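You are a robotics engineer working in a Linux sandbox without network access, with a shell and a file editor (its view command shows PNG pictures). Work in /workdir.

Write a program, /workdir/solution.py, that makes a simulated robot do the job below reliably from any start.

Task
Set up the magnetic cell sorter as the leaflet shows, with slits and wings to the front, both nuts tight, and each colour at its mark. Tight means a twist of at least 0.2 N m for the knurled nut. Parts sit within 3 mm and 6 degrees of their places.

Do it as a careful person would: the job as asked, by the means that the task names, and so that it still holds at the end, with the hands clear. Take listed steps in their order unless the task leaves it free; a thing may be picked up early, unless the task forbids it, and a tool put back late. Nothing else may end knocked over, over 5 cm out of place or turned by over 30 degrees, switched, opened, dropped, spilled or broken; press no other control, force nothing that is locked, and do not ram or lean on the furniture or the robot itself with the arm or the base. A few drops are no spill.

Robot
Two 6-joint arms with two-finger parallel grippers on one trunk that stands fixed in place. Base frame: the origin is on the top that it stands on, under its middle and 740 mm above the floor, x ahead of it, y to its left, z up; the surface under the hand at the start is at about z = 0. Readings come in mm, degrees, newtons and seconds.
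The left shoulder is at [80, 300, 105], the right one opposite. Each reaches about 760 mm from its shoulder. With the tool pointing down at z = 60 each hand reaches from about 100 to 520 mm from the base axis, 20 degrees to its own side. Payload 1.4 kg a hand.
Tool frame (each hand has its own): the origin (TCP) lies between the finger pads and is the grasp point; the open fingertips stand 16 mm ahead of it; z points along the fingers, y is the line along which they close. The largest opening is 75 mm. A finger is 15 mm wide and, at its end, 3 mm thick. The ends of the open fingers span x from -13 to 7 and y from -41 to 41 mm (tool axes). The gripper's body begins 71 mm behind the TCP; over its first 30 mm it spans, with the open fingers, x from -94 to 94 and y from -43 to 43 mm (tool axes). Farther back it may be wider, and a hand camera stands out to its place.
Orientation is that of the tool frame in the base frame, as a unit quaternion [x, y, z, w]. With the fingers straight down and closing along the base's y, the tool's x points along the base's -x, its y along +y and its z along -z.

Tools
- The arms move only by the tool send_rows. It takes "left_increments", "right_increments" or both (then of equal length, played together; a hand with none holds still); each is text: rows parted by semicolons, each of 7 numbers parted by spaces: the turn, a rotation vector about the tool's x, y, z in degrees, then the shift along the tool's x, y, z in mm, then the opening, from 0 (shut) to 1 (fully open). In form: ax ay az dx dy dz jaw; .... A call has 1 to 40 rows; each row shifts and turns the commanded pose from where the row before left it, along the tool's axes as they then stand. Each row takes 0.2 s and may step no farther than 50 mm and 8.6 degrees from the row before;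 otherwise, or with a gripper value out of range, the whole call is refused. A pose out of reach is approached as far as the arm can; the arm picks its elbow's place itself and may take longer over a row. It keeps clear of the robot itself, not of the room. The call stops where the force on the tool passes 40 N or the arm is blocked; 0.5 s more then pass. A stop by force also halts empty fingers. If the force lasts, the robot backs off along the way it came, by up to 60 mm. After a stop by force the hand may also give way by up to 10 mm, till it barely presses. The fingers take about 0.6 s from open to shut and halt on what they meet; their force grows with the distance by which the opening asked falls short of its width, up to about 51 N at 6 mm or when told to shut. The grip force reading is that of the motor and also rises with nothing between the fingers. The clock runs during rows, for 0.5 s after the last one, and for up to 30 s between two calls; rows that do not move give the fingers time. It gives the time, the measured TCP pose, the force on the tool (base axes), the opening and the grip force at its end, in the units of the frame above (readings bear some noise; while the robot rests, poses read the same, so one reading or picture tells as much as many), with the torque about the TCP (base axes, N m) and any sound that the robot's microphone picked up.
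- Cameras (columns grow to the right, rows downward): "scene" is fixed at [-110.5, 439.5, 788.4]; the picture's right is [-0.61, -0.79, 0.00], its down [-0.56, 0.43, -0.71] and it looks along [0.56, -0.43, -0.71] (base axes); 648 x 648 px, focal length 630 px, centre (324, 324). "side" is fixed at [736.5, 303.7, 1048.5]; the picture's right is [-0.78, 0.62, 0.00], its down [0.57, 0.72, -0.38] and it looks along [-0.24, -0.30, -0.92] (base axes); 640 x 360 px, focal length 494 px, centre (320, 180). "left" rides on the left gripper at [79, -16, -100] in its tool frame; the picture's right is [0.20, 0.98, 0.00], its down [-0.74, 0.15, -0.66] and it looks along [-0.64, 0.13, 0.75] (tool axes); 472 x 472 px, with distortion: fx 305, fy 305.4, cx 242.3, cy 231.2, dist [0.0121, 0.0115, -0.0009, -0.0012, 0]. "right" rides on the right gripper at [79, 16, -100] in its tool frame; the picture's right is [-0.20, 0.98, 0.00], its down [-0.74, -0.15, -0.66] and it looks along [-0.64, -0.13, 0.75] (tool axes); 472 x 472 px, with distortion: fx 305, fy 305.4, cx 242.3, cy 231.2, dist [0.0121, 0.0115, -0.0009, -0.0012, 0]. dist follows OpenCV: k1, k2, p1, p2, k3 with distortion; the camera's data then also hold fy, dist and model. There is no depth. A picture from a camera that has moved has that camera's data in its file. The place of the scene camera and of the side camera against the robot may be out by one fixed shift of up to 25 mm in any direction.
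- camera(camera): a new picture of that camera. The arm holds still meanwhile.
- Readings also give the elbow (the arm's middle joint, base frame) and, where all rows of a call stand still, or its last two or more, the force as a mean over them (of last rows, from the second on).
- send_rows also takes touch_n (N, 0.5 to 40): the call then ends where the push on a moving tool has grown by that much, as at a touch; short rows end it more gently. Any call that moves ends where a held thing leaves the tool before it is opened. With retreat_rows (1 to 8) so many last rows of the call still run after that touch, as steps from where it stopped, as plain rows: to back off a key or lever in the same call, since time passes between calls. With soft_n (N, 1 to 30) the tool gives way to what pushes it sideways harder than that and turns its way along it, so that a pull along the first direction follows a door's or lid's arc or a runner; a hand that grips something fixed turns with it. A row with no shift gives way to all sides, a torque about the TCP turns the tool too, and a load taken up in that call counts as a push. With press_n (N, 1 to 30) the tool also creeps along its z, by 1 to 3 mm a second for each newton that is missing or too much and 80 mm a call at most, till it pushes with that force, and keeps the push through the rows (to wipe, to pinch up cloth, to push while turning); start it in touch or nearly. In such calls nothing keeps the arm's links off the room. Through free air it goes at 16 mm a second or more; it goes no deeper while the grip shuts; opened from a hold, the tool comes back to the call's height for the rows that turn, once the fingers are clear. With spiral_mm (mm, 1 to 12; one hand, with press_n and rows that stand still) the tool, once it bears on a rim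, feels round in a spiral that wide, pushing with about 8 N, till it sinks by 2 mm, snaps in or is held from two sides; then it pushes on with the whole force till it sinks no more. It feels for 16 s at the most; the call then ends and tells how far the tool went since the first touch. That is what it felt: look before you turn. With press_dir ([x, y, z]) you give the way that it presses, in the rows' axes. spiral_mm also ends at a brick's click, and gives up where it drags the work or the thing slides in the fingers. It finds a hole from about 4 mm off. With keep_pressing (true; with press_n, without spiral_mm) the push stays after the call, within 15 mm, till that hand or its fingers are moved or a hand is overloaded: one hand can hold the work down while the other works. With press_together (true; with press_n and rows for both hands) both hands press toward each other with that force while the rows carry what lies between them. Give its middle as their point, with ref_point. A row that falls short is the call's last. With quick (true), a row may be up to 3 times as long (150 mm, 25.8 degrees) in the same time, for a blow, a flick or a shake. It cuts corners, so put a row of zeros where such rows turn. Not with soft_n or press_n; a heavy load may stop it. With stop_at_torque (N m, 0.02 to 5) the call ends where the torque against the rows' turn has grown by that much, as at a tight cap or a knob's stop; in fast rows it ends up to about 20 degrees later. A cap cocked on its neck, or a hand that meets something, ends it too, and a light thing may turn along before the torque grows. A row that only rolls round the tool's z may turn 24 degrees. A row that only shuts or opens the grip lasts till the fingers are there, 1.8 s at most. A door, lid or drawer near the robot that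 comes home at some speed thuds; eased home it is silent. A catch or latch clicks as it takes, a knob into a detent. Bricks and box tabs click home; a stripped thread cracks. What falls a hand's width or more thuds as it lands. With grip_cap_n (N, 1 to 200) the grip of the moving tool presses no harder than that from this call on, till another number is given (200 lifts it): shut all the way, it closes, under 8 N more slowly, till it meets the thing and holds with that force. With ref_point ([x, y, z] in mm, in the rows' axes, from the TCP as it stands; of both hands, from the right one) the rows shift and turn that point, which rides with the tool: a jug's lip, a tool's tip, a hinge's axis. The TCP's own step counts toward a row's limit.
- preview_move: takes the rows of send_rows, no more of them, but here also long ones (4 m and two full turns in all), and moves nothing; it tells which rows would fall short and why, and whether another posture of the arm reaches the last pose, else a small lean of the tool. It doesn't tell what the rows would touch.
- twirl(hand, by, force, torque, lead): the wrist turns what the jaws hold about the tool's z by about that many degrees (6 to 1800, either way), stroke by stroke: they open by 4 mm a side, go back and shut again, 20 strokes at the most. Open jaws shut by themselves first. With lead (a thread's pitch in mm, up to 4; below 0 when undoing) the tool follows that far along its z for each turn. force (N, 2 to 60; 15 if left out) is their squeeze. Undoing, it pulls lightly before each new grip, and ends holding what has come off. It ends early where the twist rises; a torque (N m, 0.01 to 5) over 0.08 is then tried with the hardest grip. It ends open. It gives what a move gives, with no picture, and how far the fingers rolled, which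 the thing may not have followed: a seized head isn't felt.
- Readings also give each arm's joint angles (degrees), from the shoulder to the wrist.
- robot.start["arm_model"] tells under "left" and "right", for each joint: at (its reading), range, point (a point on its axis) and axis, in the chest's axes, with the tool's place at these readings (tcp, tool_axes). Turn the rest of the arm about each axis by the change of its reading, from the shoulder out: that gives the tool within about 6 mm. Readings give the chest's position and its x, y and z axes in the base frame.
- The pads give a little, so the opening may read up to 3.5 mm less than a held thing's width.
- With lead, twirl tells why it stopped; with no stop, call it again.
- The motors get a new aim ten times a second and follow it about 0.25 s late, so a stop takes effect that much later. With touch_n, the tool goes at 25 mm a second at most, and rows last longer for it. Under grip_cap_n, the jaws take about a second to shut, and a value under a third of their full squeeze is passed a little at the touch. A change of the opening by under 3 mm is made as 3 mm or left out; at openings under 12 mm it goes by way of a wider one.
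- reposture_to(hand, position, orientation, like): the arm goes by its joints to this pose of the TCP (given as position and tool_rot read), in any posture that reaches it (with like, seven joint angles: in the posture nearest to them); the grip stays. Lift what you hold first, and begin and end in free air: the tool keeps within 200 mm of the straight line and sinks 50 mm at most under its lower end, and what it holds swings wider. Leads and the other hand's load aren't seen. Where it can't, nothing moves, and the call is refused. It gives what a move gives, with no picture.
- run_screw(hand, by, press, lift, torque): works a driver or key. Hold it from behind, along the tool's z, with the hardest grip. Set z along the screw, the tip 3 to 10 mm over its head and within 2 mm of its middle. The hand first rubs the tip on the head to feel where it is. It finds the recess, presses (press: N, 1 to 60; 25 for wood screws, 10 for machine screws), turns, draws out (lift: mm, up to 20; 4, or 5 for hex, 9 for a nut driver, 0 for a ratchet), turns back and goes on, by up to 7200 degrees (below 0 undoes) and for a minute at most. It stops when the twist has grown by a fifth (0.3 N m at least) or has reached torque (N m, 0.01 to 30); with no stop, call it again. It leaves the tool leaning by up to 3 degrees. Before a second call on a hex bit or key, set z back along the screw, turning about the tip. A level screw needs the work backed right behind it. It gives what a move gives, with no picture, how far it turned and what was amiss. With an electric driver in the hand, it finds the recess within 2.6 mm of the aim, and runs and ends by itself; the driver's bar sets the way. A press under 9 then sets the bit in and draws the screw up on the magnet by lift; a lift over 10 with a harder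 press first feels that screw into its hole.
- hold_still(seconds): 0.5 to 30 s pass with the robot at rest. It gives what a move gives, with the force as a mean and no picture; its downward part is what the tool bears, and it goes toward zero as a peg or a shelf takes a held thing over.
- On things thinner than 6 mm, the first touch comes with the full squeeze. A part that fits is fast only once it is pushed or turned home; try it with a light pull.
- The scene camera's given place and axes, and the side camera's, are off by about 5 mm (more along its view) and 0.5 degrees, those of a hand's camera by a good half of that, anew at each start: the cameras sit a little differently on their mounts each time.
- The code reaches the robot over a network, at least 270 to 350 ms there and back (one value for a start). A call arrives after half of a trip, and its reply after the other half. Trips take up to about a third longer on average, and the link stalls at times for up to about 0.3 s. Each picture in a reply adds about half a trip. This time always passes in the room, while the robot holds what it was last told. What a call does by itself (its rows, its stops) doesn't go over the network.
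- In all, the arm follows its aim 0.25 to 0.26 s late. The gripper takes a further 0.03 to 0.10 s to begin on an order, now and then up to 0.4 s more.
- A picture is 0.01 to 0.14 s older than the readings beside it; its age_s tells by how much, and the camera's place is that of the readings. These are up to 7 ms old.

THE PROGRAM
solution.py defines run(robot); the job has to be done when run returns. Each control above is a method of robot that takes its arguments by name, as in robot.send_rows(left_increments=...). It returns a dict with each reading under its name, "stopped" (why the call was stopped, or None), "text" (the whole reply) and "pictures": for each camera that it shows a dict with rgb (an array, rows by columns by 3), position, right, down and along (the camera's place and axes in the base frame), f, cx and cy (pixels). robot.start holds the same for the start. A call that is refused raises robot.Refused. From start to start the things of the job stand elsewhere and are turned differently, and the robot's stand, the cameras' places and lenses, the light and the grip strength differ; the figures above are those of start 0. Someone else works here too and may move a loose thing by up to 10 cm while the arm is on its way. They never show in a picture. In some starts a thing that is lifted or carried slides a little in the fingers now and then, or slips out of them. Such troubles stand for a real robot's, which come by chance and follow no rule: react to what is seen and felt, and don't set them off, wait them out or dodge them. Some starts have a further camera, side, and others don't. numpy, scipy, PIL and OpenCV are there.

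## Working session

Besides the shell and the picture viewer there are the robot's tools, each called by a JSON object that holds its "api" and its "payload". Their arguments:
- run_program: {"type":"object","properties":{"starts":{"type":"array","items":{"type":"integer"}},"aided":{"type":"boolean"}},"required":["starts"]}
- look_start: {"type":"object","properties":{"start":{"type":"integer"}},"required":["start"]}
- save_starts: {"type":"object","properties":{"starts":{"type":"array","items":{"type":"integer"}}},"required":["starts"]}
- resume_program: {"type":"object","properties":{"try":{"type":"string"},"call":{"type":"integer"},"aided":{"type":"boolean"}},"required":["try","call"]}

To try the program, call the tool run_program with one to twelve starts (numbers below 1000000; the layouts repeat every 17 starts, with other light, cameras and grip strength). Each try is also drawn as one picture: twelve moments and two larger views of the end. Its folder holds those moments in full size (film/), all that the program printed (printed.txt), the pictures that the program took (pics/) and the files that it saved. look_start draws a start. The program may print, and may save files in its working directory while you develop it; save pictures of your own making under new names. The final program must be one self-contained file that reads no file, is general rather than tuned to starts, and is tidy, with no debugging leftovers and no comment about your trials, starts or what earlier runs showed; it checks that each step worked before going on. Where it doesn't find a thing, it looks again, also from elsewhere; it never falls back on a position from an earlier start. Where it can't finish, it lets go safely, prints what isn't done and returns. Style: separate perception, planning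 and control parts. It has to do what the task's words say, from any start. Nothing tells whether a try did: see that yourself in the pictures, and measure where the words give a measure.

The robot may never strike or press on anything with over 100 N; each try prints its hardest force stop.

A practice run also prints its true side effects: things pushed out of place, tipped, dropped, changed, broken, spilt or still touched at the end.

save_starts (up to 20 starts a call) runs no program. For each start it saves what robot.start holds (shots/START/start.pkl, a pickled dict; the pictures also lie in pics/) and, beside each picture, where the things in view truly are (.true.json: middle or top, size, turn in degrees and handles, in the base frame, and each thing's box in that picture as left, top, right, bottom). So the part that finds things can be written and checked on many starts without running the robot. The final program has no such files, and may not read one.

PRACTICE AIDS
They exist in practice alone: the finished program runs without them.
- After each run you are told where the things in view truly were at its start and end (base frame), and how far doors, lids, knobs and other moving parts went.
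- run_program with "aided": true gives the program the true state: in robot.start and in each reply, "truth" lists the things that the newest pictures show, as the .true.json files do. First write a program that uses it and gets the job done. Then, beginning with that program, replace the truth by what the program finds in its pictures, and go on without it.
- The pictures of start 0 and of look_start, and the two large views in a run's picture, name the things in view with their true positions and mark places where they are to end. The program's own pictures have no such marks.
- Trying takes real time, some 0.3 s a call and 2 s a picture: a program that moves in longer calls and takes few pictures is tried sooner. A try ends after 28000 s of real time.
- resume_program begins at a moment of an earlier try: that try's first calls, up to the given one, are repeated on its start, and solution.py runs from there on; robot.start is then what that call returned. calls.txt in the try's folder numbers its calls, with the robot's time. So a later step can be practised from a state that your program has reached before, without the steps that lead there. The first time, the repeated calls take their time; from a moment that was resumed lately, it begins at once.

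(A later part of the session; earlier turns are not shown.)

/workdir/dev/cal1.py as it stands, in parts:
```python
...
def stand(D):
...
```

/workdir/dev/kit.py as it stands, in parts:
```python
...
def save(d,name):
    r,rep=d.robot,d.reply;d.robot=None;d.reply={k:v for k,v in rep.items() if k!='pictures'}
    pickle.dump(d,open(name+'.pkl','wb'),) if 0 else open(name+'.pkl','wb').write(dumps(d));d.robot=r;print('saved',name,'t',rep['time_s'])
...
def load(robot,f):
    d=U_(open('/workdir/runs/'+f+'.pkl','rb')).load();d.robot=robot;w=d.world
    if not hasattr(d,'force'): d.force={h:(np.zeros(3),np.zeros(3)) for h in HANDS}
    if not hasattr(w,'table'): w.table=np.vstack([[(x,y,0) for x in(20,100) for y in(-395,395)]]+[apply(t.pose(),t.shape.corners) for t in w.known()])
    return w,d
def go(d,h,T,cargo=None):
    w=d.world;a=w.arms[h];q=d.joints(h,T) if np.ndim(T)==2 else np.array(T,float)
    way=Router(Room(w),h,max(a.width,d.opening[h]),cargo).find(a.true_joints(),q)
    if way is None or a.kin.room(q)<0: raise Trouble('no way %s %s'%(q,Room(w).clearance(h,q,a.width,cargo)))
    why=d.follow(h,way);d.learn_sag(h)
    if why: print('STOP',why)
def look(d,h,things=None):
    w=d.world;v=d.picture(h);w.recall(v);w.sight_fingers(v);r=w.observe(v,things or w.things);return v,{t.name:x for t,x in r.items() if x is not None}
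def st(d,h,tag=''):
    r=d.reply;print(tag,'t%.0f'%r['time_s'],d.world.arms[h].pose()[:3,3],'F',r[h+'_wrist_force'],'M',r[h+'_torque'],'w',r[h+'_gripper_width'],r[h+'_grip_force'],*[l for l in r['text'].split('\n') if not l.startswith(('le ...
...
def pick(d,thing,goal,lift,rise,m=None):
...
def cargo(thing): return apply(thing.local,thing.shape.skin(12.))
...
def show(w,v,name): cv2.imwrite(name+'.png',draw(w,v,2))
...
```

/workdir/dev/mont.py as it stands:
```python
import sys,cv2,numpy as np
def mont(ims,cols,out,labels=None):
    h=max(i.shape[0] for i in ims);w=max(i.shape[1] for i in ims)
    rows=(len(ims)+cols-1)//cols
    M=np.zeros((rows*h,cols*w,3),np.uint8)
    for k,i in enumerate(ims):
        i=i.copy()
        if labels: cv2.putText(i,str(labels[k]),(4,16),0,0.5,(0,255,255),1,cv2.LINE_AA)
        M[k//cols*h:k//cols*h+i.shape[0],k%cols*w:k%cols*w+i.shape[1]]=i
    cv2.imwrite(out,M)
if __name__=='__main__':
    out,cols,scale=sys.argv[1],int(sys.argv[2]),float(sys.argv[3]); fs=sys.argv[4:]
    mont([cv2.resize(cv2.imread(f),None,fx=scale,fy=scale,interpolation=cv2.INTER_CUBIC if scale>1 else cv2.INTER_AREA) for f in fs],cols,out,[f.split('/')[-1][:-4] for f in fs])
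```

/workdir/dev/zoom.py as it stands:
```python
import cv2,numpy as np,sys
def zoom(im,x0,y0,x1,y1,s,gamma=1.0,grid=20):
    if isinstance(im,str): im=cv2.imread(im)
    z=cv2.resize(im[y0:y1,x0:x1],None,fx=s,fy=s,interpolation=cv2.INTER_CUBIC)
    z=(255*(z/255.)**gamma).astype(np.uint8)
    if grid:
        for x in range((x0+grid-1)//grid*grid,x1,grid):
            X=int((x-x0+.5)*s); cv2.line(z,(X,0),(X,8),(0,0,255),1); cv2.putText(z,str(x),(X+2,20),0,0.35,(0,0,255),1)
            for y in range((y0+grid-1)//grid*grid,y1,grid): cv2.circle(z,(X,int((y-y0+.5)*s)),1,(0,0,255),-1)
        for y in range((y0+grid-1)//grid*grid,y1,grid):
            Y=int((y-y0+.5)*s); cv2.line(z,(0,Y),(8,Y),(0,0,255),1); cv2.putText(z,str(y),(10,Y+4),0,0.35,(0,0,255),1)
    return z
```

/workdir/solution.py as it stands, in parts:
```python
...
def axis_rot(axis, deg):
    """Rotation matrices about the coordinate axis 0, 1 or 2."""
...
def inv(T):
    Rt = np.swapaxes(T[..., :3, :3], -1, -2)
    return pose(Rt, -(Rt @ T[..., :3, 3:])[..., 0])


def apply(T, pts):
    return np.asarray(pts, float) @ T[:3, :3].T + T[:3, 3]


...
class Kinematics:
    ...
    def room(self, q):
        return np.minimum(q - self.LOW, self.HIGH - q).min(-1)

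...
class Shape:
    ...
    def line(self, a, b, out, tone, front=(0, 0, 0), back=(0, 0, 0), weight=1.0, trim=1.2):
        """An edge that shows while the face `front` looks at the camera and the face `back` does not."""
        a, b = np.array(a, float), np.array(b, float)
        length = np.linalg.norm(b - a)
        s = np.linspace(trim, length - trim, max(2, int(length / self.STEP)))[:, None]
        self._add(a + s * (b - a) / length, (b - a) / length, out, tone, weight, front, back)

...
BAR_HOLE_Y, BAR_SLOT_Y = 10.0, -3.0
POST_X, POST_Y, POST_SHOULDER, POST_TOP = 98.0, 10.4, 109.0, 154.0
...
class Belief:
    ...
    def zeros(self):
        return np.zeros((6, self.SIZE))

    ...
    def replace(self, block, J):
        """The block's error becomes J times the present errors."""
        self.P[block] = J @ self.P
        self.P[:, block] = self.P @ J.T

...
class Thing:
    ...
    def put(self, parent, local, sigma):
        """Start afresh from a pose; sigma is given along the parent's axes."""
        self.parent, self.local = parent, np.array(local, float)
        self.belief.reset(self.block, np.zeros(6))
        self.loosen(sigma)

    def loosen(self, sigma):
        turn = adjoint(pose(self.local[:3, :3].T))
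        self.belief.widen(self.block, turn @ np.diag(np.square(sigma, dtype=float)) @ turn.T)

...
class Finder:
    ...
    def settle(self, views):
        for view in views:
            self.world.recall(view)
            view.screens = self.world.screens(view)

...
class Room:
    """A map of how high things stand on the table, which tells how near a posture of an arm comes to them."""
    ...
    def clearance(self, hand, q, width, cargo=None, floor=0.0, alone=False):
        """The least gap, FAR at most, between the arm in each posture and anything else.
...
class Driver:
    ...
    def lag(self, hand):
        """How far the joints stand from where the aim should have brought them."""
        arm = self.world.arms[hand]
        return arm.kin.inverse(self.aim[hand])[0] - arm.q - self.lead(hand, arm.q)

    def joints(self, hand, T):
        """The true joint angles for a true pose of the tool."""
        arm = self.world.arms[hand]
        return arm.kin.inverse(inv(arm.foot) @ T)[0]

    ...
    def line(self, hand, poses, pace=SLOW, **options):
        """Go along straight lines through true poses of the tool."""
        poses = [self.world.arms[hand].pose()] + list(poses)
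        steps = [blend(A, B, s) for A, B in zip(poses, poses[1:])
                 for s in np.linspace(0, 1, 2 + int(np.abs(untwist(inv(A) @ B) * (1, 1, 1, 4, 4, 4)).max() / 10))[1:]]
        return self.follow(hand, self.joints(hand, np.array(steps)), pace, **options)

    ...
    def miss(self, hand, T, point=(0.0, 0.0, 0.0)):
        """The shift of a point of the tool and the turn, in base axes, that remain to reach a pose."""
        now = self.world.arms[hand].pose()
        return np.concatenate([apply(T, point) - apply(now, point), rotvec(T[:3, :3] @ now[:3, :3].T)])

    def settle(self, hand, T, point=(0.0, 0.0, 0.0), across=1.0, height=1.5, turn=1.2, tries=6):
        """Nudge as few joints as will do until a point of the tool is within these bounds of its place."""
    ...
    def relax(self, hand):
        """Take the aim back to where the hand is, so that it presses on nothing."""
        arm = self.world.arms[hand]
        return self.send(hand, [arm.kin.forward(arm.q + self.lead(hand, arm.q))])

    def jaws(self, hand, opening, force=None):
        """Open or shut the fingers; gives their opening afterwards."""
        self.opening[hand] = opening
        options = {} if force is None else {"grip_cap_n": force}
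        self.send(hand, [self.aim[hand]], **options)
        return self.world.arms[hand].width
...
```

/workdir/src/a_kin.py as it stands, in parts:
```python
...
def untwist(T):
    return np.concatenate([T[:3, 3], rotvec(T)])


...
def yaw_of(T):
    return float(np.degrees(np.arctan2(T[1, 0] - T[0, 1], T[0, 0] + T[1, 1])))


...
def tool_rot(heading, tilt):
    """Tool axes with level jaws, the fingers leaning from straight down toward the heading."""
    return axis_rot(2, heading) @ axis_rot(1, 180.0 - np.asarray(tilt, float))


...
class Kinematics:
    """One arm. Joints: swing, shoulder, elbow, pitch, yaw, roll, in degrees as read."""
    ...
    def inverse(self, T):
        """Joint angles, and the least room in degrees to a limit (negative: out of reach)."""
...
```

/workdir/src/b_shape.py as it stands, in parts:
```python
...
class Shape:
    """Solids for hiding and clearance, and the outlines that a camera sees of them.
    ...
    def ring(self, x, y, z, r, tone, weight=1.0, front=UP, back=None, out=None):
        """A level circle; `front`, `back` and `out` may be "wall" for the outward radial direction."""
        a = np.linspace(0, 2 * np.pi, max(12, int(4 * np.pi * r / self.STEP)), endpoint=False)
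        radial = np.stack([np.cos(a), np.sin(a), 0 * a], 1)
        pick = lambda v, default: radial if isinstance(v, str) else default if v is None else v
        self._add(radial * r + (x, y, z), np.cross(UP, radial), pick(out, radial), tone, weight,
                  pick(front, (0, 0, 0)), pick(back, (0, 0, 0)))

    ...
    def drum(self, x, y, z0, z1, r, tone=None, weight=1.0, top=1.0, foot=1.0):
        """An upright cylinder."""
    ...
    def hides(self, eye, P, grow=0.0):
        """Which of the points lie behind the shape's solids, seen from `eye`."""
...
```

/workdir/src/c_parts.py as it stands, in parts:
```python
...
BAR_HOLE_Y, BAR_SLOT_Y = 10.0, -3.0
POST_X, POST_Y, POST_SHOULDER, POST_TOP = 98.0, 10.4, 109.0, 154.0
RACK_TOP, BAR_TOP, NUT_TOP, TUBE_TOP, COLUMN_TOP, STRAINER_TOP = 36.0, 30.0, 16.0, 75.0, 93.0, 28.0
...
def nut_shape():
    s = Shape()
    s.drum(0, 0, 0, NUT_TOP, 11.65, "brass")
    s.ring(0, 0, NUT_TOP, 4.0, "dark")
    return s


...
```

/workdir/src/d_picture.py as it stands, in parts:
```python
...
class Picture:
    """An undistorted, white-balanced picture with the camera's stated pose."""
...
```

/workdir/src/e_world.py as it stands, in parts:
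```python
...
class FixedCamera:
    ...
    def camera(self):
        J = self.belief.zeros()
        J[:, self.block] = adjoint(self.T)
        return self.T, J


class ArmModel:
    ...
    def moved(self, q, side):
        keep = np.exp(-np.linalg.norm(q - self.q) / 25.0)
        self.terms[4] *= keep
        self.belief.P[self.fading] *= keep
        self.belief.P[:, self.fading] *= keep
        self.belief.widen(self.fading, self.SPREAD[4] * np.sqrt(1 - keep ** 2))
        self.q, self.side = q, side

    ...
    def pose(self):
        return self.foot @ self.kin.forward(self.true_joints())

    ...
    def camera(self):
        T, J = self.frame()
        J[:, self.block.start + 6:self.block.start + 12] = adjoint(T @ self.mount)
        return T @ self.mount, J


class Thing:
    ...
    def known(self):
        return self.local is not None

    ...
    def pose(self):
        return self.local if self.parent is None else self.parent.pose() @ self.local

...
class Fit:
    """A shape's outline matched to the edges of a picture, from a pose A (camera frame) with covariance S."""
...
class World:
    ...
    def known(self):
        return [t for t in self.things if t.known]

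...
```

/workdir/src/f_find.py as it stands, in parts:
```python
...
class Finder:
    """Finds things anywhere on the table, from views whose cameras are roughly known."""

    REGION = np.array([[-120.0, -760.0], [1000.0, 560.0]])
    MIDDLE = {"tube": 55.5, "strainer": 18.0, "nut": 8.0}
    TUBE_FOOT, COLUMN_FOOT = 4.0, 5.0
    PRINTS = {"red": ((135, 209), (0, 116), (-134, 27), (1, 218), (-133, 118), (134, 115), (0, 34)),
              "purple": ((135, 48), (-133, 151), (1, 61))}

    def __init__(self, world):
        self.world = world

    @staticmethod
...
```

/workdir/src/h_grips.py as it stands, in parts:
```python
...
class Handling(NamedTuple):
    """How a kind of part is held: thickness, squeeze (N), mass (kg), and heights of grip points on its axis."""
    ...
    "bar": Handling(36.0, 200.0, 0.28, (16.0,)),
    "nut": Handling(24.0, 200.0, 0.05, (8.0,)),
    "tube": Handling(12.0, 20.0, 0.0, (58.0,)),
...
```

View /workdir/runs/013_start13/film.png

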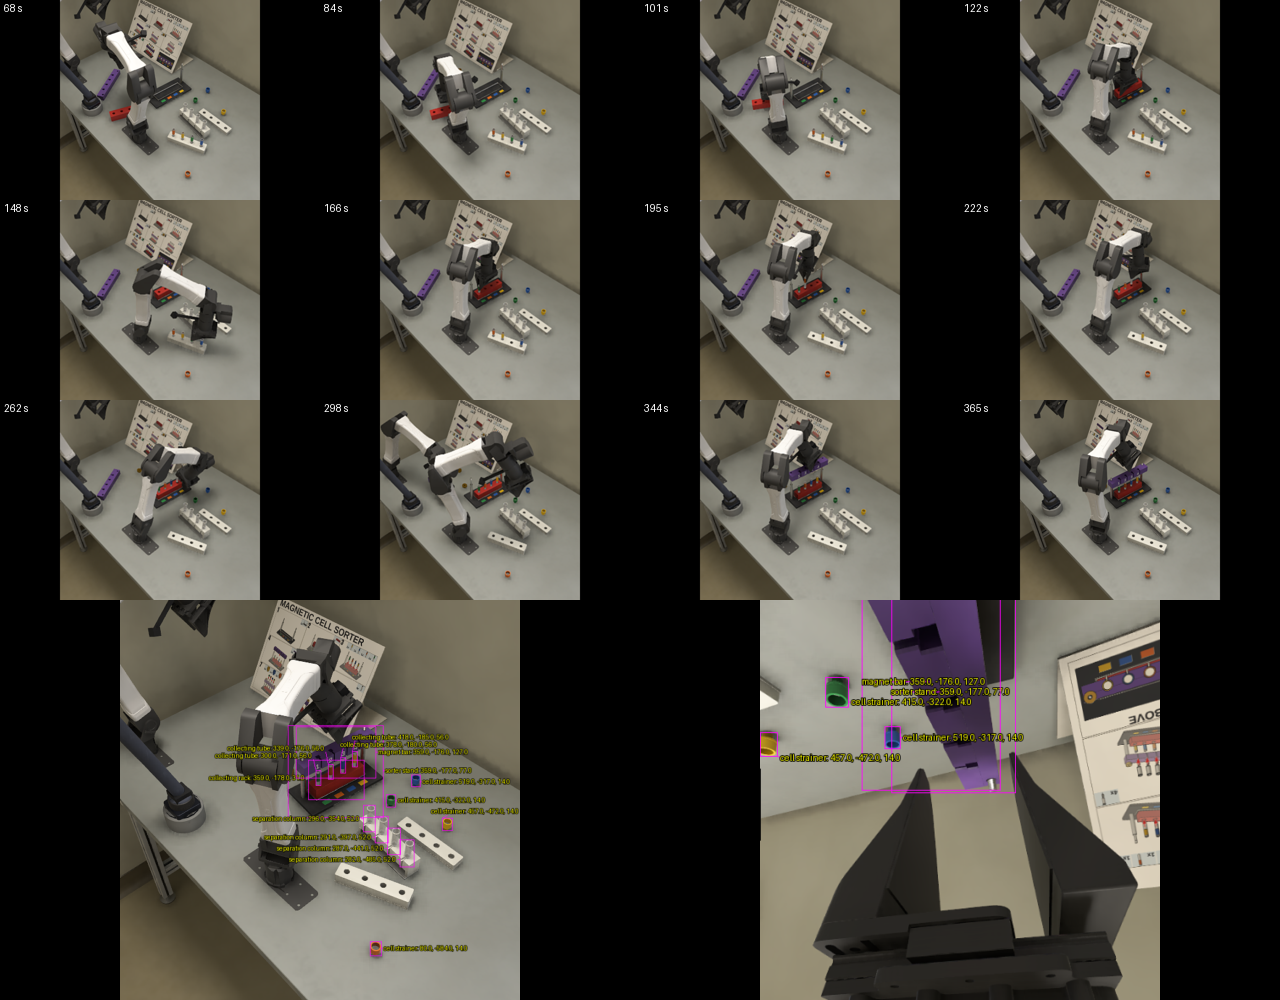

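```bash
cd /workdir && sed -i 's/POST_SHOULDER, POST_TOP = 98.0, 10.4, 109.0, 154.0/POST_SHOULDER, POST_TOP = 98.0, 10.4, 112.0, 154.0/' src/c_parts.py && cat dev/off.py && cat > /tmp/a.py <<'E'
exec(open('/workdir/dev/off.py').read())
w,d=load(None,'013_start13/bar')
for t in w.known(): print(t.name,t.pose()[:3,3],round(yaw_of(t.pose())))
k=Kinematics('right')
for zc in (162,150):
  print('nut middle z',zc)
  for tilt in (8,12,15,20,25,30,35,40,45):
    row=[]
    for r in range(180,600,30):
        hs=np.arange(-130,131,2.);R=tool_rot(hs,tilt);T=pose(R,np.array([60+r,-300,zc])-8*R[:,:,2])
        ok=k.inverse(T)[1]>4
        row.append(2*ok.sum() if ok[65] else 0)
    print(tilt,row)
print(list(range(180,600,30)))
E
OMP_NUM_THREADS=1 python3 /tmp/a.py
```

```text
exec(open('/workdir/dev/common.py').read())
_draw=draw
exec(open('/workdir/dev/kit.py').read())
draw=_draw
stand [ 356.14 -172.84    0.1 ] -6
bar [ 353.25 -172.59  112.08] -6
rack [ 356.   -174.36   11.43] -6
column holder [ 291.46 -415.68    0.51] -96
tube holder [ 190.38 -468.81    0.13] 112
spare holder [ 382.77 -470.75    0.84] 90
green tube [ 296.62 -167.98   18.59] 159
orange tube [ 336.18 -172.45   18.04] -156
blue tube [ 376.58 -177.34   13.95] 114
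yellow tube [ 414.52 -180.63   21.8 ] 174
green strainer [ 412.14 -318.16    0.38] 0
orange strainer [  78.19 -580.65   -0.09] 0
blue strainer [ 515.78 -312.89   -0.09] 0
yellow strainer [ 453.75 -466.83    0.47] 0
nut [356.52  68.24   0.61] 0
nut [295.72 -51.48   0.62] 0
column [ 298.44 -350.06    5.51] -96
column [ 293.94 -393.87    5.51] -96
column [ 289.05 -437.5     5.5 ] -96
column [ 284.27 -481.04    5.51] -96
leaflet [470.89 131.44   2.07] -87
nut middle z 162
8 [np.int64(102), np.int64(130), np.int64(146), np.int64(150), np.int64(138), np.int64(114), np.int64(38), 0, 0, 0, 0, 0, 0, 0]
12 [np.int64(118), np.int64(142), np.int64(154), np.int64(154), np.int64(150), np.int64(138), np.int64(118), np.int64(74), 0, 0, 0, 0, 0, 0]
15 [np.int64(126), np.int64(142), np.int64(154), np.int64(158), np.int64(154), np.int64(146), np.int64(130), np.int64(106), np.int64(66), 0, 0, 0, 0, 0]
20 [np.int64(130), np.int64(146), np.int64(154), np.int64(158), np.int64(158), np.int64(150), np.int64(142), np.int64(130), np.int64(110), np.int64(74), 0, 0, 0, 0]
25 [np.int64(130), np.int64(142), np.int64(150), np.int64(158), np.int64(158), np.int64(154), np.int64(146), np.int64(138), np.int64(126), np.int64(106), np.int64(78), 0, 0, 0]
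30 [np.int64(126), np.int64(142), np.int64(150), np.int64(154), np.int64(154), np.int64(154), np.int64(150), np.int64(142), np.int64(134), np.int64(122), np.int64(102), np.int64(66), 0, 0]
35 [np.int64(122), np.int64(138), np.int64(146), np.int64(150), np.int64(154), np.int64(154), np.int64(150), np.int64(146), np.int64(138), np.int64(130), np.int64(118), np.int64(94), np.int64(54), 0]
40 [np.int64(118), np.int64(134), np.int64(142), np.int64(150), np.int64(154), np.int64(154), np.int64(150), np.int64(150), np.int64(142), np.int64(138), np.int64(126), np.int64(110), np.int64(82), np.int64(42)]
45 [np.int64(110), np.int64(126), np.int64(138), np.int64(146), np.int64(150), np.int64(150), np.int64(150), np.int64(150), np.int64(146), np.int64(138), np.int64(134), np.int64(122), np.int64(102), np.int64(74)]
nut middle z 150
8 [np.int64(146), np.int64(170), np.int64(186), np.int64(190), np.int64(182), np.int64(162), np.int64(122), 0, 0, 0, 0, 0, 0, 0]
12 [np.int64(150), np.int64(166), np.int64(178), np.int64(182), np.int64(178), np.int64(166), np.int64(146), np.int64(114), np.int64(42), 0, 0, 0, 0, 0]
15 [np.int64(150), np.int64(166), np.int64(174), np.int64(178), np.int64(174), np.int64(166), np.int64(154), np.int64(130), np.int64(98), 0, 0, 0, 0, 0]
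20 [np.int64(146), np.int64(162), np.int64(170), np.int64(174), np.int64(170), np.int64(166), np.int64(158), np.int64(142), np.int64(126), np.int64(98), np.int64(34), 0, 0, 0]
25 [np.int64(142), np.int64(154), np.int64(166), np.int64(170), np.int64(170), np.int64(166), np.int64(158), np.int64(150), np.int64(138), np.int64(118), np.int64(94), 0, 0, 0]
30 [np.int64(138), np.int64(150), np.int64(158), np.int64(162), np.int64(166), np.int64(162), np.int64(158), np.int64(150), np.int64(142), np.int64(130), np.int64(114), np.int64(82), 0, 0]
35 [np.int64(130), np.int64(146), np.int64(154), np.int64(158), np.int64(162), np.int64(162), np.int64(158), np.int64(154), np.int64(146), np.int64(138), np.int64(126), np.int64(106), np.int64(66), 0]
40 [np.int64(126), np.int64(142), np.int64(150), np.int64(154), np.int64(158), np.int64(158), np.int64(158), np.int64(154), np.int64(150), np.int64(142), np.int64(130), np.int64(118), np.int64(90), np.int64(54)]
45 [np.int64(118), np.int64(134), np.int64(146), np.int64(150), np.int64(154), np.int64(158), np.int64(154), np.int64(154), np.int64(150), np.int64(142), np.int64(138), np.int64(126), np.int64(106), np.int64(82)]
[180, 210, 240, 270, 300, 330, 360, 390, 420, 450, 480, 510, 540, 570]
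```

```bash
cd /workdir && cat >> dev/kit.py <<'E'
def arc(d,h,at,z,cargo=None):
    w=d.world;a=w.arms[h];ang=np.arange(-180,540,3.);Q=d.joints(h,np.array([at(x,z) for x in ang]))
    ok=(a.kin.room(Q)>6)&(Room(w,w.nuts+[w.stand,w.bar]).clearance(h,Q,36)>3)
    best=(0,0,0);n=0
    for i,o in enumerate(ok):
        n=n+1 if o else 0
        if n>best[0]: best=(n,ang[i],ang[i-n+1])
    return best[1:]
E
cat > dev/x5.py <<'E'
def run(robot):
    w,d=load(robot,'013_start13/bar');t=w.nuts[1];w.bar.put(w.stand,pose(p=(0,POST_Y-BAR_HOLE_Y,POST_SHOULDER)),(.3,.3,.1,.1,.1,.1))
    post=np.array([-POST_X,POST_Y,0]);goal=w.stand.pose()@pose(p=post+(0,0,POST_TOP))
    m=pick(d,t,goal,30,20);h=m.hand;a=w.arms[h];assert m.final
    at=lambda ang,z:w.stand.pose()@pose(axis_rot(2,ang),post+(0,0,z))@inv(t.local)
    hi,lo=arc(d,h,at,POST_TOP+8);print('arc',hi,lo,t.local)
    go(d,h,at(hi,POST_TOP+14),cargo(t));d.settle(h,at(hi,POST_TOP+12),across=2,height=2,tries=2);v,r=look(d,h);print(r);show(w,v,'n0')
    save(d,'nuthover');P=t.local[:3,3]
    d.line(h,[at(hi,POST_TOP+3)]);print(d.settle(h,at(hi,POST_TOP+3),P,.5,1.2,1.,8),d.miss(h,at(hi,POST_TOP+3),P));v,r=look(d,h);show(w,v,'n1')
    for z in(-2,-6):
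        d.line(h,[at(hi,POST_TOP+z)],3.);print(z,d.miss(h,at(hi,POST_TOP),P),d.lag(h));st(d,h)
    v,r=look(d,h);show(w,v,'n2');save(d,'nuton')
E
cat src/[a-m]_*.py dev/kit.py dev/x5.py > solution.py; grep -n "364.9" runs/013_start13/calls.txt
```

```text
195:195 364.9 s camera
```

{"api": "resume_program", "payload": {"try": "013_start13", "call": 195}}

```text
start 13: the program ran to its end; ended at 429 s after 36 calls; force stops 0; side effects: so nut1 is still touched; picture: runs/014_start13/film.png
truly, at the start (base frame, mm): sorter stand middle [359.0, -177.0, 77.0], turned -7.0 degrees; collecting rack middle [102.0, -144.0, 18.0], turned -22.0 degrees; magnet bar middle [163.0, 85.0, 15.0], turned -150.0 degrees; collecting tube middle [201.0, -493.0, 42.0], turned -68.0 degrees; separation column middle [296.0, -354.0, 52.0], turned -96.0 degrees; cell strainer middle [415.0, -322.0, 14.0], turned -68.0 degrees; collecting tube middle [168.0, -411.0, 42.0], turned -68.0 degrees; separation column middle [291.0, -397.0, 52.0], turned -96.0 degrees; cell strainer middle [80.0, -584.0, 14.0], turned 86.0 degrees; collecting tube middle [217.0, -534.0, 42.0], turned -68.0 degrees; separation column middle [287.0, -441.0, 52.0], turned -96.0 degrees; cell strainer middle [519.0, -317.0, 14.0], turned 61.0 degrees; collecting tube middle [184.0, -452.0, 42.0], turned -68.0 degrees; separation column middle [282.0, -485.0, 52.0], turned -96.0 degrees; cell strainer middle [457.0, -472.0, 14.0], turned 73.0 degrees; knurled nut middle [360.0, 65.0, 8.0], turned -89.0 degrees
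truly, at the end (base frame, mm): sorter stand middle [359.0, -177.0, 77.0], turned -7.0 degrees; collecting rack middle [359.0, -178.0, 31.0], turned 174.0 degrees; magnet bar middle [359.0, -176.0, 127.0], turned -7.0 degrees; collecting tube middle [300.0, -171.0, 56.0], turned -23.0 degrees; separation column middle [296.0, -354.0, 52.0], turned -96.0 degrees; cell strainer middle [415.0, -322.0, 14.0], turned -68.0 degrees; collecting tube middle [339.0, -176.0, 56.0], turned 23.0 degrees; separation column middle [291.0, -397.0, 52.0], turned -96.0 degrees; cell strainer middle [80.0, -584.0, 14.0], turned 86.0 degrees; collecting tube middle [378.0, -180.0, 56.0], turned -68.0 degrees; separation column middle [287.0, -441.0, 52.0], turned -96.0 degrees; cell strainer middle [519.0, -317.0, 14.0], turned 61.0 degrees; collecting tube middle [418.0, -185.0, 56.0], turned -7.0 degrees; separation column middle [282.0, -485.0, 52.0], turned -96.0 degrees; cell strainer middle [457.0, -472.0, 14.0], turned 73.0 degrees; knurled nut middle [360.0, 65.0, 8.0], turned -89.0 degrees
nut left cost 3.6 q [ 56.  16. 115.  14.  87.  -3.] [66. 28. 64. 54. 89.  0.]
 seen False
refound [296.61 -50.15  -0.51]
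nut left cost 3.6 q [ 56.  16. 116.  14.  87.  -3.] [66. 27. 64. 54. 89.  0.]
 seen False
refound [296.08 -50.58  -0.29]
nut left cost 3.6 q [ 56.  16. 116.  14.  87.  -3.] [66. 28. 63. 54. 89.  0.]
 seen False
refound [295.37 -51.39   0.25]
nut right cost 3.6 q [ 47.   7. 124.  26.  90.   2.] [ 36. -18. 109.  65.  88.  -2.]
 seen None
 miss [-0.18 -0.77 -1.14 -0.01  0.61 -0.  ]
 shut t412 [291.98 -54.14  19.66] F [-1.5, -1.9, 2.1] M [0.02, -0.04, -0.03] w 25.2 53.5
 grip shift [0.   0.31 0.  ] [ 0.38  0.   -0.18]
 up t416 [292.3  -53.69  49.13] F [-0.9, 0.8, -2.2] M [0.04, -0.06, -0.01] w 25.2 54.3
 short [ 0.14  0.07 -0.17  0.33  0.05  0.02]
 seen True [0. 0. 0. 0. 0. 0.]
arc 60.0 -66.0 [[-0.64 -0.64 -0.43  4.42]
 [-0.71  0.71 -0.    0.  ]
 [ 0.3   0.3  -0.9  19.4 ]
 [ 0.    0.    0.    1.  ]]
{'stand': True, 'bar': True, 'green tube': True, 'orange tube': True, 'nut': True, 'leaflet': True}
saved nuthover t 421.0
True [-0.15 -0.1  -0.72 -0.24  0.46 -0.1 ]
-2 [-0.16 -1.02  1.46 -0.16  0.29 -0.36] [-0.14 -0.05  0.57 -0.36 -0.34 -0.21]
 t426 [ 260.98 -154.81  172.19] F [2.9, 0.1, 2.6] M [0.01, 0.06, 0.01] w 25.2 53.4
-6 [-0.89  0.61  2.18 -0.33  0.75  0.09] [-0.02  0.3   0.94 -0.63 -0.04  0.44]
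 t428 [ 261.52 -156.5   171.46] F [1.8, 0.1, 5.1] M [0.01, 0.06, 0.03] w 25.2 53.8
saved nuton t 427.8
```

```bash
cd /workdir && ls runs/014_start13/pics | grep png | tr '\n' ' ' && python3 - <<'E'
import cv2,glob,numpy as np
R='/workdir/runs/014_start13/'
f=sorted(glob.glob(R+'pics/*left.png'))
a=cv2.resize(cv2.imread(f[-6] if len(f)>=6 else f[0])[100:400,100:400],(600,600),interpolation=cv2.INTER_CUBIC)
b=[cv2.resize(cv2.imread(R+n+'.png')[280:680,280:680],(600,600),interpolation=cv2.INTER_CUBIC) for n in('n0','n1','n2')]
cv2.imwrite('/workdir/v/a.png',np.vstack([np.hstack([a,b[0]]),np.hstack(b[1:])]))
E
```

```text
235_right.png 238_left.png 241_left.png 242_scene.png 244_left.png 246_left.png 247_scene.png 249_left.png 251_left.png 252_scene.png 255_right.png 265_right.png 268_right.png 270_right.png 273_right.png 
```

View /workdir/v/a.png

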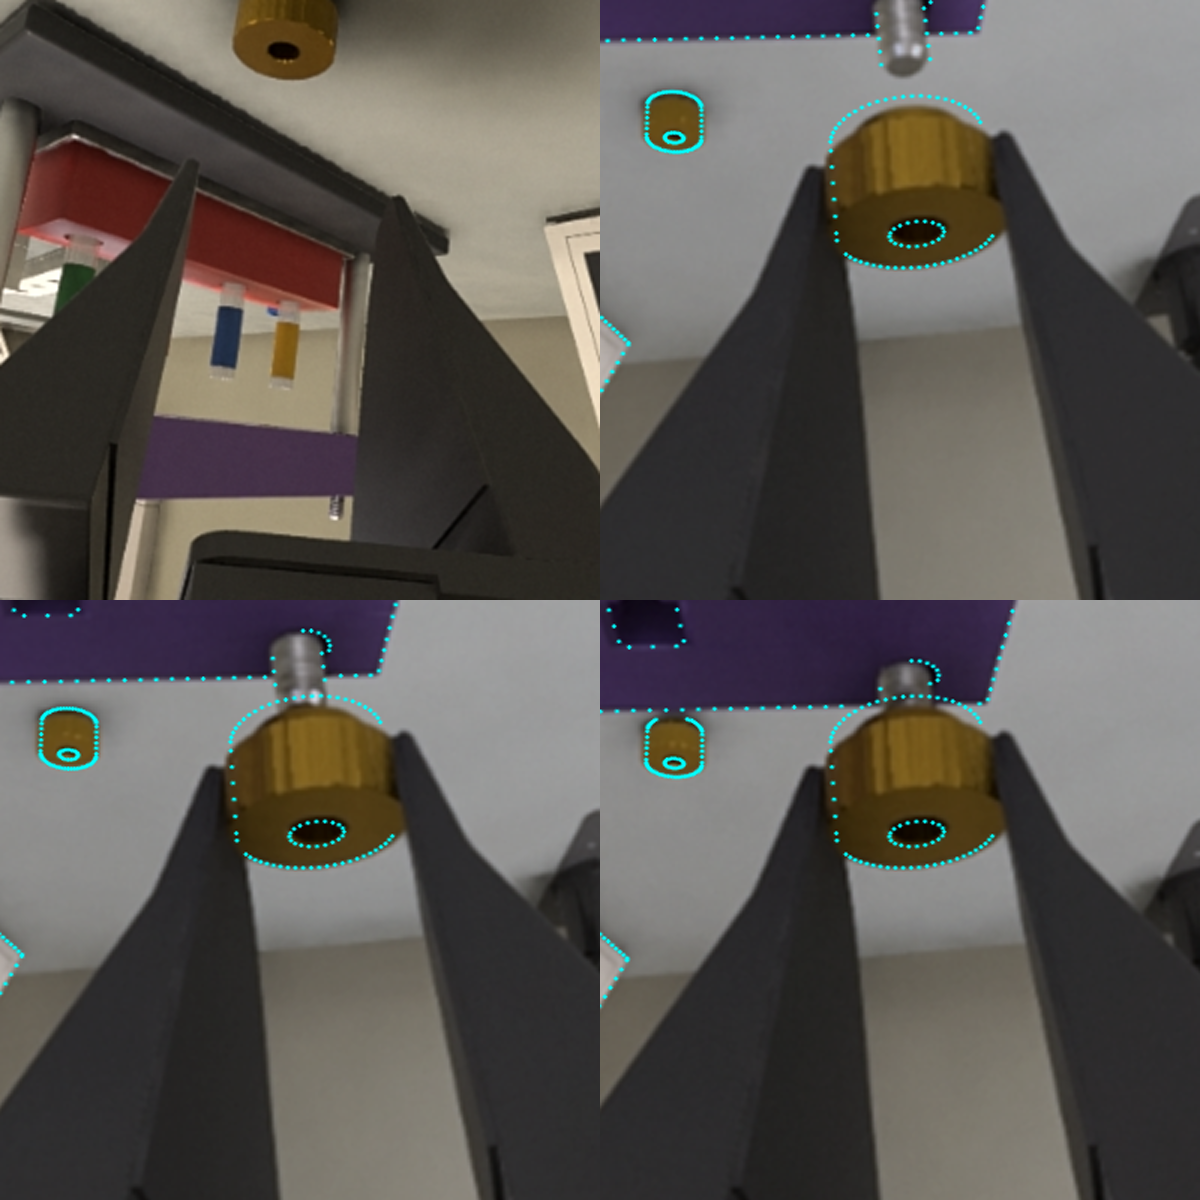

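```bash
cd /workdir && cat dev/common.py | head -60; cat dev/dims.py | head -50; grep -n "427.8" runs/014_start13/calls.txt; tail -2 runs/014_start13/calls.txt; cat runs/014_start13/pics/265_right.json | head -c 900
```

```text
import sys,pickle,json,os,glob
for f in sorted(glob.glob('/workdir/src/[a-y]_*.py')): exec(compile(open(f).read(),f,'exec'))
import time
np.set_printoptions(precision=2,suppress=True,linewidth=200)
sys.path.insert(0,'/workdir/dev')
from mont import mont
from zoom import zoom
from layouts import things as true_things
def reading(r,h): return pose(Rot.from_quat(r[h+'_tool_rot']).as_matrix(), r[h+'_position'])
FLAT=lambda s,a:(s,s,0.1,0.05,0.05,a)
def load_run(run):
    """world + views replayed from a Dev log"""
    L=pickle.load(open(f'/workdir/runs/{run}/log.pkl','rb'))
    if isinstance(L,list) or 'start' not in L:
        L=dict(L) if isinstance(L,dict) else dict(log=L); L['start']=pickle.load(open(f"/workdir/shots/{run.split('start')[1]}/start.pkl",'rb'))
    w=World(L['start']);V=[w.view(n,d) for n,d in L['start']['pictures'].items()];k=0
    for e in L['log']:
        for h,T,r in (L['moves'][k:e['nmove']] if 'nmove' in e else [(h,None,e['state']) for h in HANDS]):
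            a=w.arms[h];q=a.kin.inverse(read_pose(r,h))[0];a.moved(q,a.side_after([q]));a.width=r[h+'_gripper_width']
        k=e.get('nmove',0);V.append(w.view(e['cam'],e['pic']))
    return w,V
def truth_init(w,s,sig=0.6):
    T=json.load(open(glob.glob(f'/workdir/shots/{s}/pics/*scene.true.json')[0]))['things']
    pool={'sorter stand':[w.stand],'collecting rack':[w.rack],'magnet bar':[w.bar],'collecting tube':list(w.tubes),'separation column':list(w.columns),'cell strainer':list(w.strainers),'knurled nut':list(w.nuts)}
    for t in T:
        o=pool[t['name']].pop(0)
        if t['tilt']: continue
        P=flat_pose(*t['centre'][:2],t['yaw'],t['foot_top_z'][0])
        if o.kind=='column': P=P@pose(p=(0,5,0))
        o.put(None,P,(sig,sig,0.3 if o.kind in('tube','column') else .05,.05,.05,.4))
    c=np.array([t.pose()[:3,3] for t in w.tubes]).mean(0);w.tube_holder.put(None,flat_pose(*c[:2],yaw_of(w.tubes[0].pose())),FLAT(.6,.4))
    c=np.array([t.pose()[:3,3] for t in w.columns]).mean(0);w.column_holder.put(None,flat_pose(*c[:2],yaw_of(w.columns[0].pose())),FLAT(.6,.4))
def draw(w,v,s=2,crop=None,gamma=0.8,things=None,flip=False):
    w.recall(v);p=v.picture;im=np.clip(p.rgb[...,::-1],0,255).astype(np.uint8)
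    x0,y0,x1,y1=crop or (0,0,*p.size);z=zoom(im,x0,y0,x1,y1,s,gamma,0);sc=w.screens(v)
    for t in things or w.known():
        A=inv(v.T)@t.pose();eye=inv(A)[:3,3];P=t.shape.outline(eye)[:,:3];X=apply(A,P)
        if not len(P): continue
        ok=w.clear(p,sc,X,t)&~t.shape.hides(eye,P,-.4)
        for u in p.project(X[ok]): cv2.circle(z,tuple(((u-(x0,y0)+.5)*s*16-8).astype(int)),12,(255,255,0) if t.kind!='column' else (255,0,255),-1,cv2.LINE_AA,4)
    return z[::-1,::-1].copy() if flip else z
def calibrated(run,reps=3):
    w,V=load_run(run);truth_init(w,run.split('start')[1])
    for rep in range(reps):
        for c in w.cameras.values(): c.forget()
        for v in V:
            w.recall(v)
            for t in [w.stand,w.bar,w.rack]+w.strainers+w.nuts[:1]+w.tubes:
                if not t.known: continue
                f=w.fit(v,t,w.screens(v));big=t.shape.ball()[1]>60
                if f.count>(25 if big else 6) and f.quality>.6 and f.surprise<20 and (rep or big): w.accept(v,t,f)
            v.final=v.T
    return w,V
NAMES={'stand':'sorter stand','rack':'collecting rack','bar':'magnet bar','tube':'collecting tube','column':'separation column','strainer':'cell strainer','nut':'knurled nut'}
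def gauge(w,T):
    a,b=[],[]
    for t in [w.stand,w.bar,w.rack]+w.strainers+w.tubes:
        C=[x for x in T if x['name']==NAMES[t.kind]]
        if t.known and C:
            c=apply(t.pose(),t.shape.ball()[0]*(0,0,1))[:2];x=min(C,key=lambda x:np.linalg.norm(c-x['centre'][:2]))
exec(open('/workdir/dev/common.py').read())
import inspect
def cached(run):
    w,V=pickle.load(open(f'/workdir/dev/cache/{run}.pkl','rb'))
    return w,V
def samples(runs,pick,maxd=600,builder=None):
    S=[]
    for run in runs:
        w,V=cached(run)
        for v in V:
            if v.name not in HANDS: continue
            w.recall(v);v.T=v.final;sc=w.screens(v)
            for k,t in enumerate(pick(w)):
                if not t.known: continue
                X=apply(inv(v.T)@t.pose(),t.shape.ball()[0])
                if np.linalg.norm(X)<maxd and v.picture.sees(X,-60):
                    S.append(dict(p=v.picture,C=v.T,id=(run,k),T=t.pose(),sc=[s for s in sc if s[0] is not t and not(t.kind=='column' and getattr(s[0],'kind','')=='column holder')],col=t.colour if t.kind in('tube','strainer') else None))
    return S
def fitdims(builder,free,S,init={},reaches=(5,4,3,2,2),dof=(0,1,5),sig=(.7,.7,.5)):
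    D={k:v.default for k,v in inspect.signature(builder).parameters.items() if k in free};D.update(init)
    ids=sorted({s['id'] for s in S});corr={i:np.zeros(6) for i in ids};n=len(free)+2;m=len(dof)
    for reach in reaches:
        H=np.zeros((n+m*len(ids),)*2);g=np.zeros(len(H));rs=[];sh={};tot=0
        for s in S:
            c=s['col']
            if c not in sh:
                kw=dict(colour=c) if c else {}
                sh[c]=[builder(**{**D,**kw})]+[builder(**{**D,**kw,k:D[k]+1e-4}) for k in free]
            A=inv(s['C'])@s['T']@twist(corr[s['id']]);eye=inv(A)[:3,3];p=s['p']
            O=[x.outline(eye) for x in sh[c]]
            if any(len(o)!=len(O[0]) for o in O) or not len(O[0]): continue
            ok=World.clear(p,s['sc'],apply(A,O[0][:,:3]))&~sh[c][0].hides(eye,O[0][:,:3],-.4)
            if ok.sum()<8: continue
            f=Fit.__new__(Fit);f.picture=p;f.A=A;f.points=O[0][ok];f.linearise()
            old=p.rgb;p.rgb=old.astype(np.float32);off,cl,li=p.edges(f.uv,f.n,f.points[:,9:12],reach);p.rgb=old
            Jd=[((p.project(apply(A,o[ok,:3]))-f.uv)*f.n).sum(1)/1e-4 for o in O[1:]]
            J=np.column_stack(Jd+[li,0*li,f.J[:,dof]]);wt=f.weight*cl/(1+(off/(.3*reach))**2)/.45**2
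            k=n+m*ids.index(s['id']);ix=np.r_[:n,k:k+m]
            H[np.ix_(ix,ix)]+=J.T@(J*wt[:,None]);g[ix]+=J.T@(wt*off);rs.append(np.c_[off,f.weight*cl]);tot+=f.weight.sum()
        pr=np.r_[np.full(n,1/3.**2),np.tile(1/np.square(sig),len(ids))]*20
        cur=np.r_[np.zeros(n),np.concatenate([corr[i][list(dof)] for i in ids])]
        x=np.linalg.solve(H+np.diag(pr),g-pr*cur)
        for j,k in enumerate(free): D[k]+=x[j]
        for j,i in enumerate(ids): corr[i][list(dof)]+=x[n+m*j:n+m*j+m]
        r=np.vstack(rs);inl=abs(r[:,0])<1
    print(builder.__name__,{k:round(float(v),2) for k,v in D.items()},'light %.2f'%x[n-2],'q %.2f rms %.2f'%(r[inl,1].sum()/tot,np.sqrt(np.average(r[inl,0]**2,weights=r[inl,1]))),'n',len(rs),'corr',np.mean(list(corr.values()),0)[list(dof)],np.std(list(corr.values()),0)[list(dof)])
    return D
R7=[f'007_start{s}' for s in (0,1,2,3,4,5,6,7,8,9,10,13)]
230:230 427.8 s send_rows
230 427.8 s send_rows
231 428.1 s camera
{"position": [204.6, -121.1, 108.0], "right": [-0.5895, 0.8056, 0.0591], "down": [0.3367, 0.1786, 0.9245], "along": [0.7342, 0.5648, -0.3766], "f": 305.0, "cx": 242.3, "cy": 231.2, "fy": 305.4, "dist": [0.0121, 0.0115, -0.0009, -0.0012, 0], "model": "radial", "age_s": 0.044}
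```

```bash
cd /workdir && python3 - <<'E'
import cv2,numpy as np,sys
sys.path.insert(0,'dev');from zoom import zoom
R='/workdir/runs/014_start13/pics/'
a=zoom(cv2.imread(R+'265_right.png'),200,150,300,250,6,.7,0)[::-1,::-1]
b=zoom(cv2.imread(R+'238_left.png'),200,65,300,165,6,.7,0)[::-1,::-1]
cv2.imwrite('v/a.png',np.hstack([a,b]))
E
```

```text
(no output)
```

View /workdir/v/a.png

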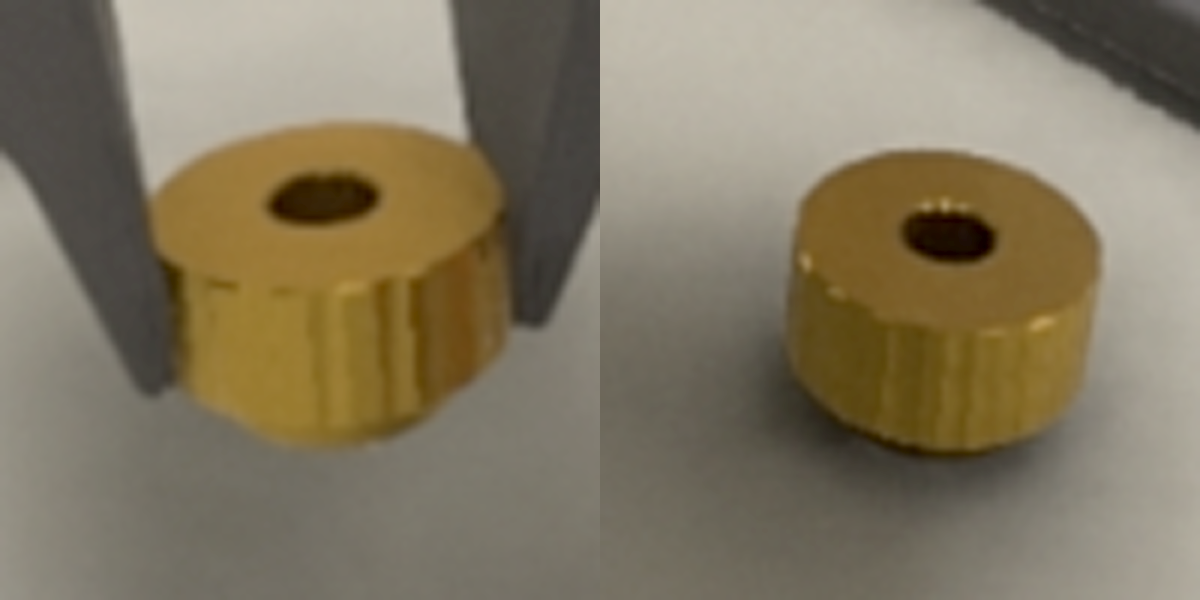

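```bash
cd /workdir && ls dev/cache | head -30 | tr '\n' ' '; cat > /tmp/a.py <<'E'
exec(open('/workdir/dev/off.py').read())
from scipy.optimize import minimize
w,d=load(None,'014_start13/nuthover')
def nut(r=12.5,z0=4.,rb=8.5,rh=4.):
    s=Shape();s.STEP=1.;s.drum(0,0,z0,16,r,'brass');s.drum(0,0,0,z0,rb,'brass',.5,top=0);s.ring(0,0,16,rh,'dark');return s
def pic(f,name):
    j=json.load(open(f+'.json'));j['rgb']=cv2.imread(f+'.png')[...,::-1];p=Picture(name,j);return p
R='/workdir/runs/014_start13/pics/'
p=pic(R+'268_right','right');a=w.arms['right'];A0=inv(a.mount)@w.nuts[1].local
p2=pic(R+'238_left','left');al=w.arms['left'];al.moved(al.kin.inverse(p2.stated@inv(al.stated_mount))[0],al.side)
A2=inv(al.camera()[0])@pose(p=(295.7,-51.5,0.3))
for pp,A in((p,A0),(p2,A2)):
  for r,z0,rb in[(11.65,.1,11.6),(12.2,4,8.5),(12.6,3,8.5),(12.6,4,7.5),(12.6,4,8.5),(12.6,4,9.5),(12.6,5,8.5),(12.6,5,9.5),(13,4,8.5),(13,5,8.5),(13,5,9.5)]:
    s=nut(r,z0,rb);f=Fit(pp,s,A,np.diag([9,9,9,.5,.5,.1]),lambda A,P:~s.hides(inv(A)[:3,3],P,-.4))
    print(r,z0,rb,'q %.2f rms %.2f'%(f.quality,np.sqrt(np.average(f.residual**2,weights=f.used))),f.A[:3,3]-A[:3,3],untwist(inv(A)@f.A))
E
OMP_NUM_THREADS=1 python3 /tmp/a.py
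```

```text
004_start3.pkl 004_start8.pkl 005_start8.pkl 007_start0.pkl 007_start1.pkl 007_start10.pkl 007_start13.pkl 007_start2.pkl 007_start3.pkl 007_start4.pkl 007_start5.pkl 007_start6.pkl 007_start7.pkl 007_start8.pkl 007_start9.pkl m_007_start0.pkl m_007_start1.pkl m_007_start10.pkl m_007_start13.pkl m_007_start2.pkl m_007_start3.pkl m_007_start4.pkl m_007_start5.pkl m_007_start6.pkl m_007_start7.pkl m_007_start8.pkl m_007_start9.pkl 11.65 0.1 11.6 q 0.45 rms 0.25 [0.37 0.6  0.19] [ 0.16  0.51  0.5  -0.62  2.82  0.  ]
12.2 4 8.5 q 0.77 rms 0.27 [ 0.31 -0.6   2.93] [ 1.72  1.77 -1.71  0.51 -0.38  0.  ]
12.6 3 8.5 q 0.71 rms 0.35 [ 0.34 -0.9   7.89] [ 5.2   4.48 -4.    0.14 -0.18  0.  ]
12.6 4 7.5 q 0.84 rms 0.27 [ 0.23 -0.77  4.72] [ 3.01  2.66 -2.6  -0.09  0.11  0.  ]
12.6 4 8.5 q 0.87 rms 0.27 [ 0.27 -0.78  4.78] [ 3.03  2.73 -2.63 -0.02  0.24  0.  ]
12.6 4 9.5 q 0.83 rms 0.29 [ 0.21 -0.76  5.51] [ 3.6   3.08 -2.91  0.08 -0.28  0.  ]
12.6 5 8.5 q 0.79 rms 0.26 [ 0.23 -0.66  0.52] [-0.01  0.37 -0.79  0.12  0.17  0.  ]
12.6 5 9.5 q 0.76 rms 0.22 [ 0.25 -0.68  0.16] [-0.28  0.18 -0.66 -0.01  0.43  0.  ]
13 4 8.5 q 0.87 rms 0.27 [ 0.33 -1.01  7.66] [ 5.01  4.33 -4.   -0.18  0.62  0.  ]
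13 5 8.5 q 0.83 rms 0.24 [ 0.28 -0.9   3.78] [ 2.24  2.16 -2.33 -0.04  0.49  0.  ]
13 5 9.5 q 0.76 rms 0.25 [ 0.25 -0.9   3.52] [ 2.07  2.   -2.23 -0.15  0.49  0.  ]
11.65 0.1 11.6 q 0.48 rms 0.30 [-1.83 -3.86  7.69] [ 2.3  -6.52 -5.43  2.18  2.33 -0.  ]
12.2 4 8.5 q 0.86 rms 0.26 [-1.54 -0.5  -5.34] [-4.51  3.12  1.03  1.03  1.13  0.  ]
12.6 3 8.5 q 0.82 rms 0.26 [-1.51 -3.07  2.13] [-0.61 -2.21 -3.32  0.97  1.17  0.  ]
12.6 4 7.5 q 0.97 rms 0.23 [-1.53 -1.68 -2.06] [-2.81  0.79 -0.93  0.95  0.88 -0.  ]
12.6 4 8.5 q 0.93 rms 0.23 [-1.53 -1.69 -1.99] [-2.77  0.74 -0.96  0.87  0.81  0.  ]
12.6 4 9.5 q 0.89 rms 0.23 [-1.53 -1.67 -2.06] [-2.81  0.78 -0.92  0.84  0.8   0.  ]
12.6 5 8.5 q 0.94 rms 0.17 [-1.57 -0.47 -5.52] [-4.63  3.23  1.11  0.26  0.34  0.  ]
12.6 5 9.5 q 0.91 rms 0.17 [-1.58 -0.46 -5.54] [-4.65  3.24  1.12  0.23  0.37 -0.  ]
13 4 8.5 q 0.99 rms 0.20 [-1.54 -3.06  1.84] [-0.81 -2.   -3.23  0.75  0.68  0.  ]
13 5 8.5 q 0.95 rms 0.15 [-1.59 -2.08 -0.93] [-2.28 -0.06 -1.59  0.09  0.25  0.  ]
13 5 9.5 q 0.92 rms 0.15 [-1.6  -2.07 -0.97] [-2.31 -0.03 -1.57  0.06  0.27 -0.  ]
```

```bash
cd /workdir && python3 - <<'E'
import re
p='src/c_parts.py';s=open(p).read()
s=s.replace('''    s.drum(0, 0, 0, NUT_TOP, 11.65, "brass")
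''','''    s.drum(0, 0, 5.0, NUT_TOP, 12.7, "brass")
    s.drum(0, 0, 0, 5.0, 8.5, "brass", 0.4, top=0)
''');open(p,'w').write(s)
p='src/h_grips.py';s=open(p).read()
s=s.replace('Handling(24.0, 200.0, 0.05, (8.0,))','Handling(26.0, 200.0, 0.05, (10.0,))');open(p,'w').write(s)
p='src/f_find.py';s=open(p).read()
s=s.replace('"nut": 8.0}','"nut": 10.0}');open(p,'w').write(s)
E
cat > dev/x6.py <<'E'
def run(robot):
    w,d=load(robot,'014_start13/nuton');t=w.nuts[1];h='right';a=w.arms[h]
    for n in w.nuts: n.shape=nut_shape()
    post=np.array([-POST_X,POST_Y,0]);L=t.local.copy();P=L[:3,3]
    at=lambda ang,z:w.stand.pose()@pose(axis_rot(2,ang),post+(0,0,z))@inv(L)
    hi,lo=60,-66;zof=lambda:apply(inv(w.stand.pose())@a.pose(),P)-post
    z=zof()[2];print('z',zof())
    for k in range(8):
        d.force[h]=(np.array([0,0,-2.]),P)
        d.line(h,[at(x,z-1) for x in np.linspace(hi,lo,12)[1:]],30.);st(d,h,'turned');print('  z',zof(),d.miss(h,at(lo,z),P),d.lag(h))
        if k==0: save(d,'first');t.put(w.stand,pose(p=post+(0,0,zof()[2])),(.2,.2,1,.5,.5,.1))
        d.force[h]=(np.zeros(3),P);d.relax(h);d.jaws(h,38);t.loosen((0,0,1,0,0,0));v,r=look(d,h);print('  seen',r.get('nut'),untwist(t.local)-np.r_[post,0,0,0]);show(w,v,'s%d'%k)
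        z=t.local[2,3];d.line(h,[at(x,z) for x in np.linspace(lo,hi,12)[1:]],42.);print('  back',d.miss(h,at(hi,z),P));d.jaws(h,0,25);st(d,h,'  shut');print('  z',zof())
    save(d,'eight')
E
cat src/[a-m]_*.py dev/kit.py dev/x6.py > solution.py
```

```text
(no output)
```

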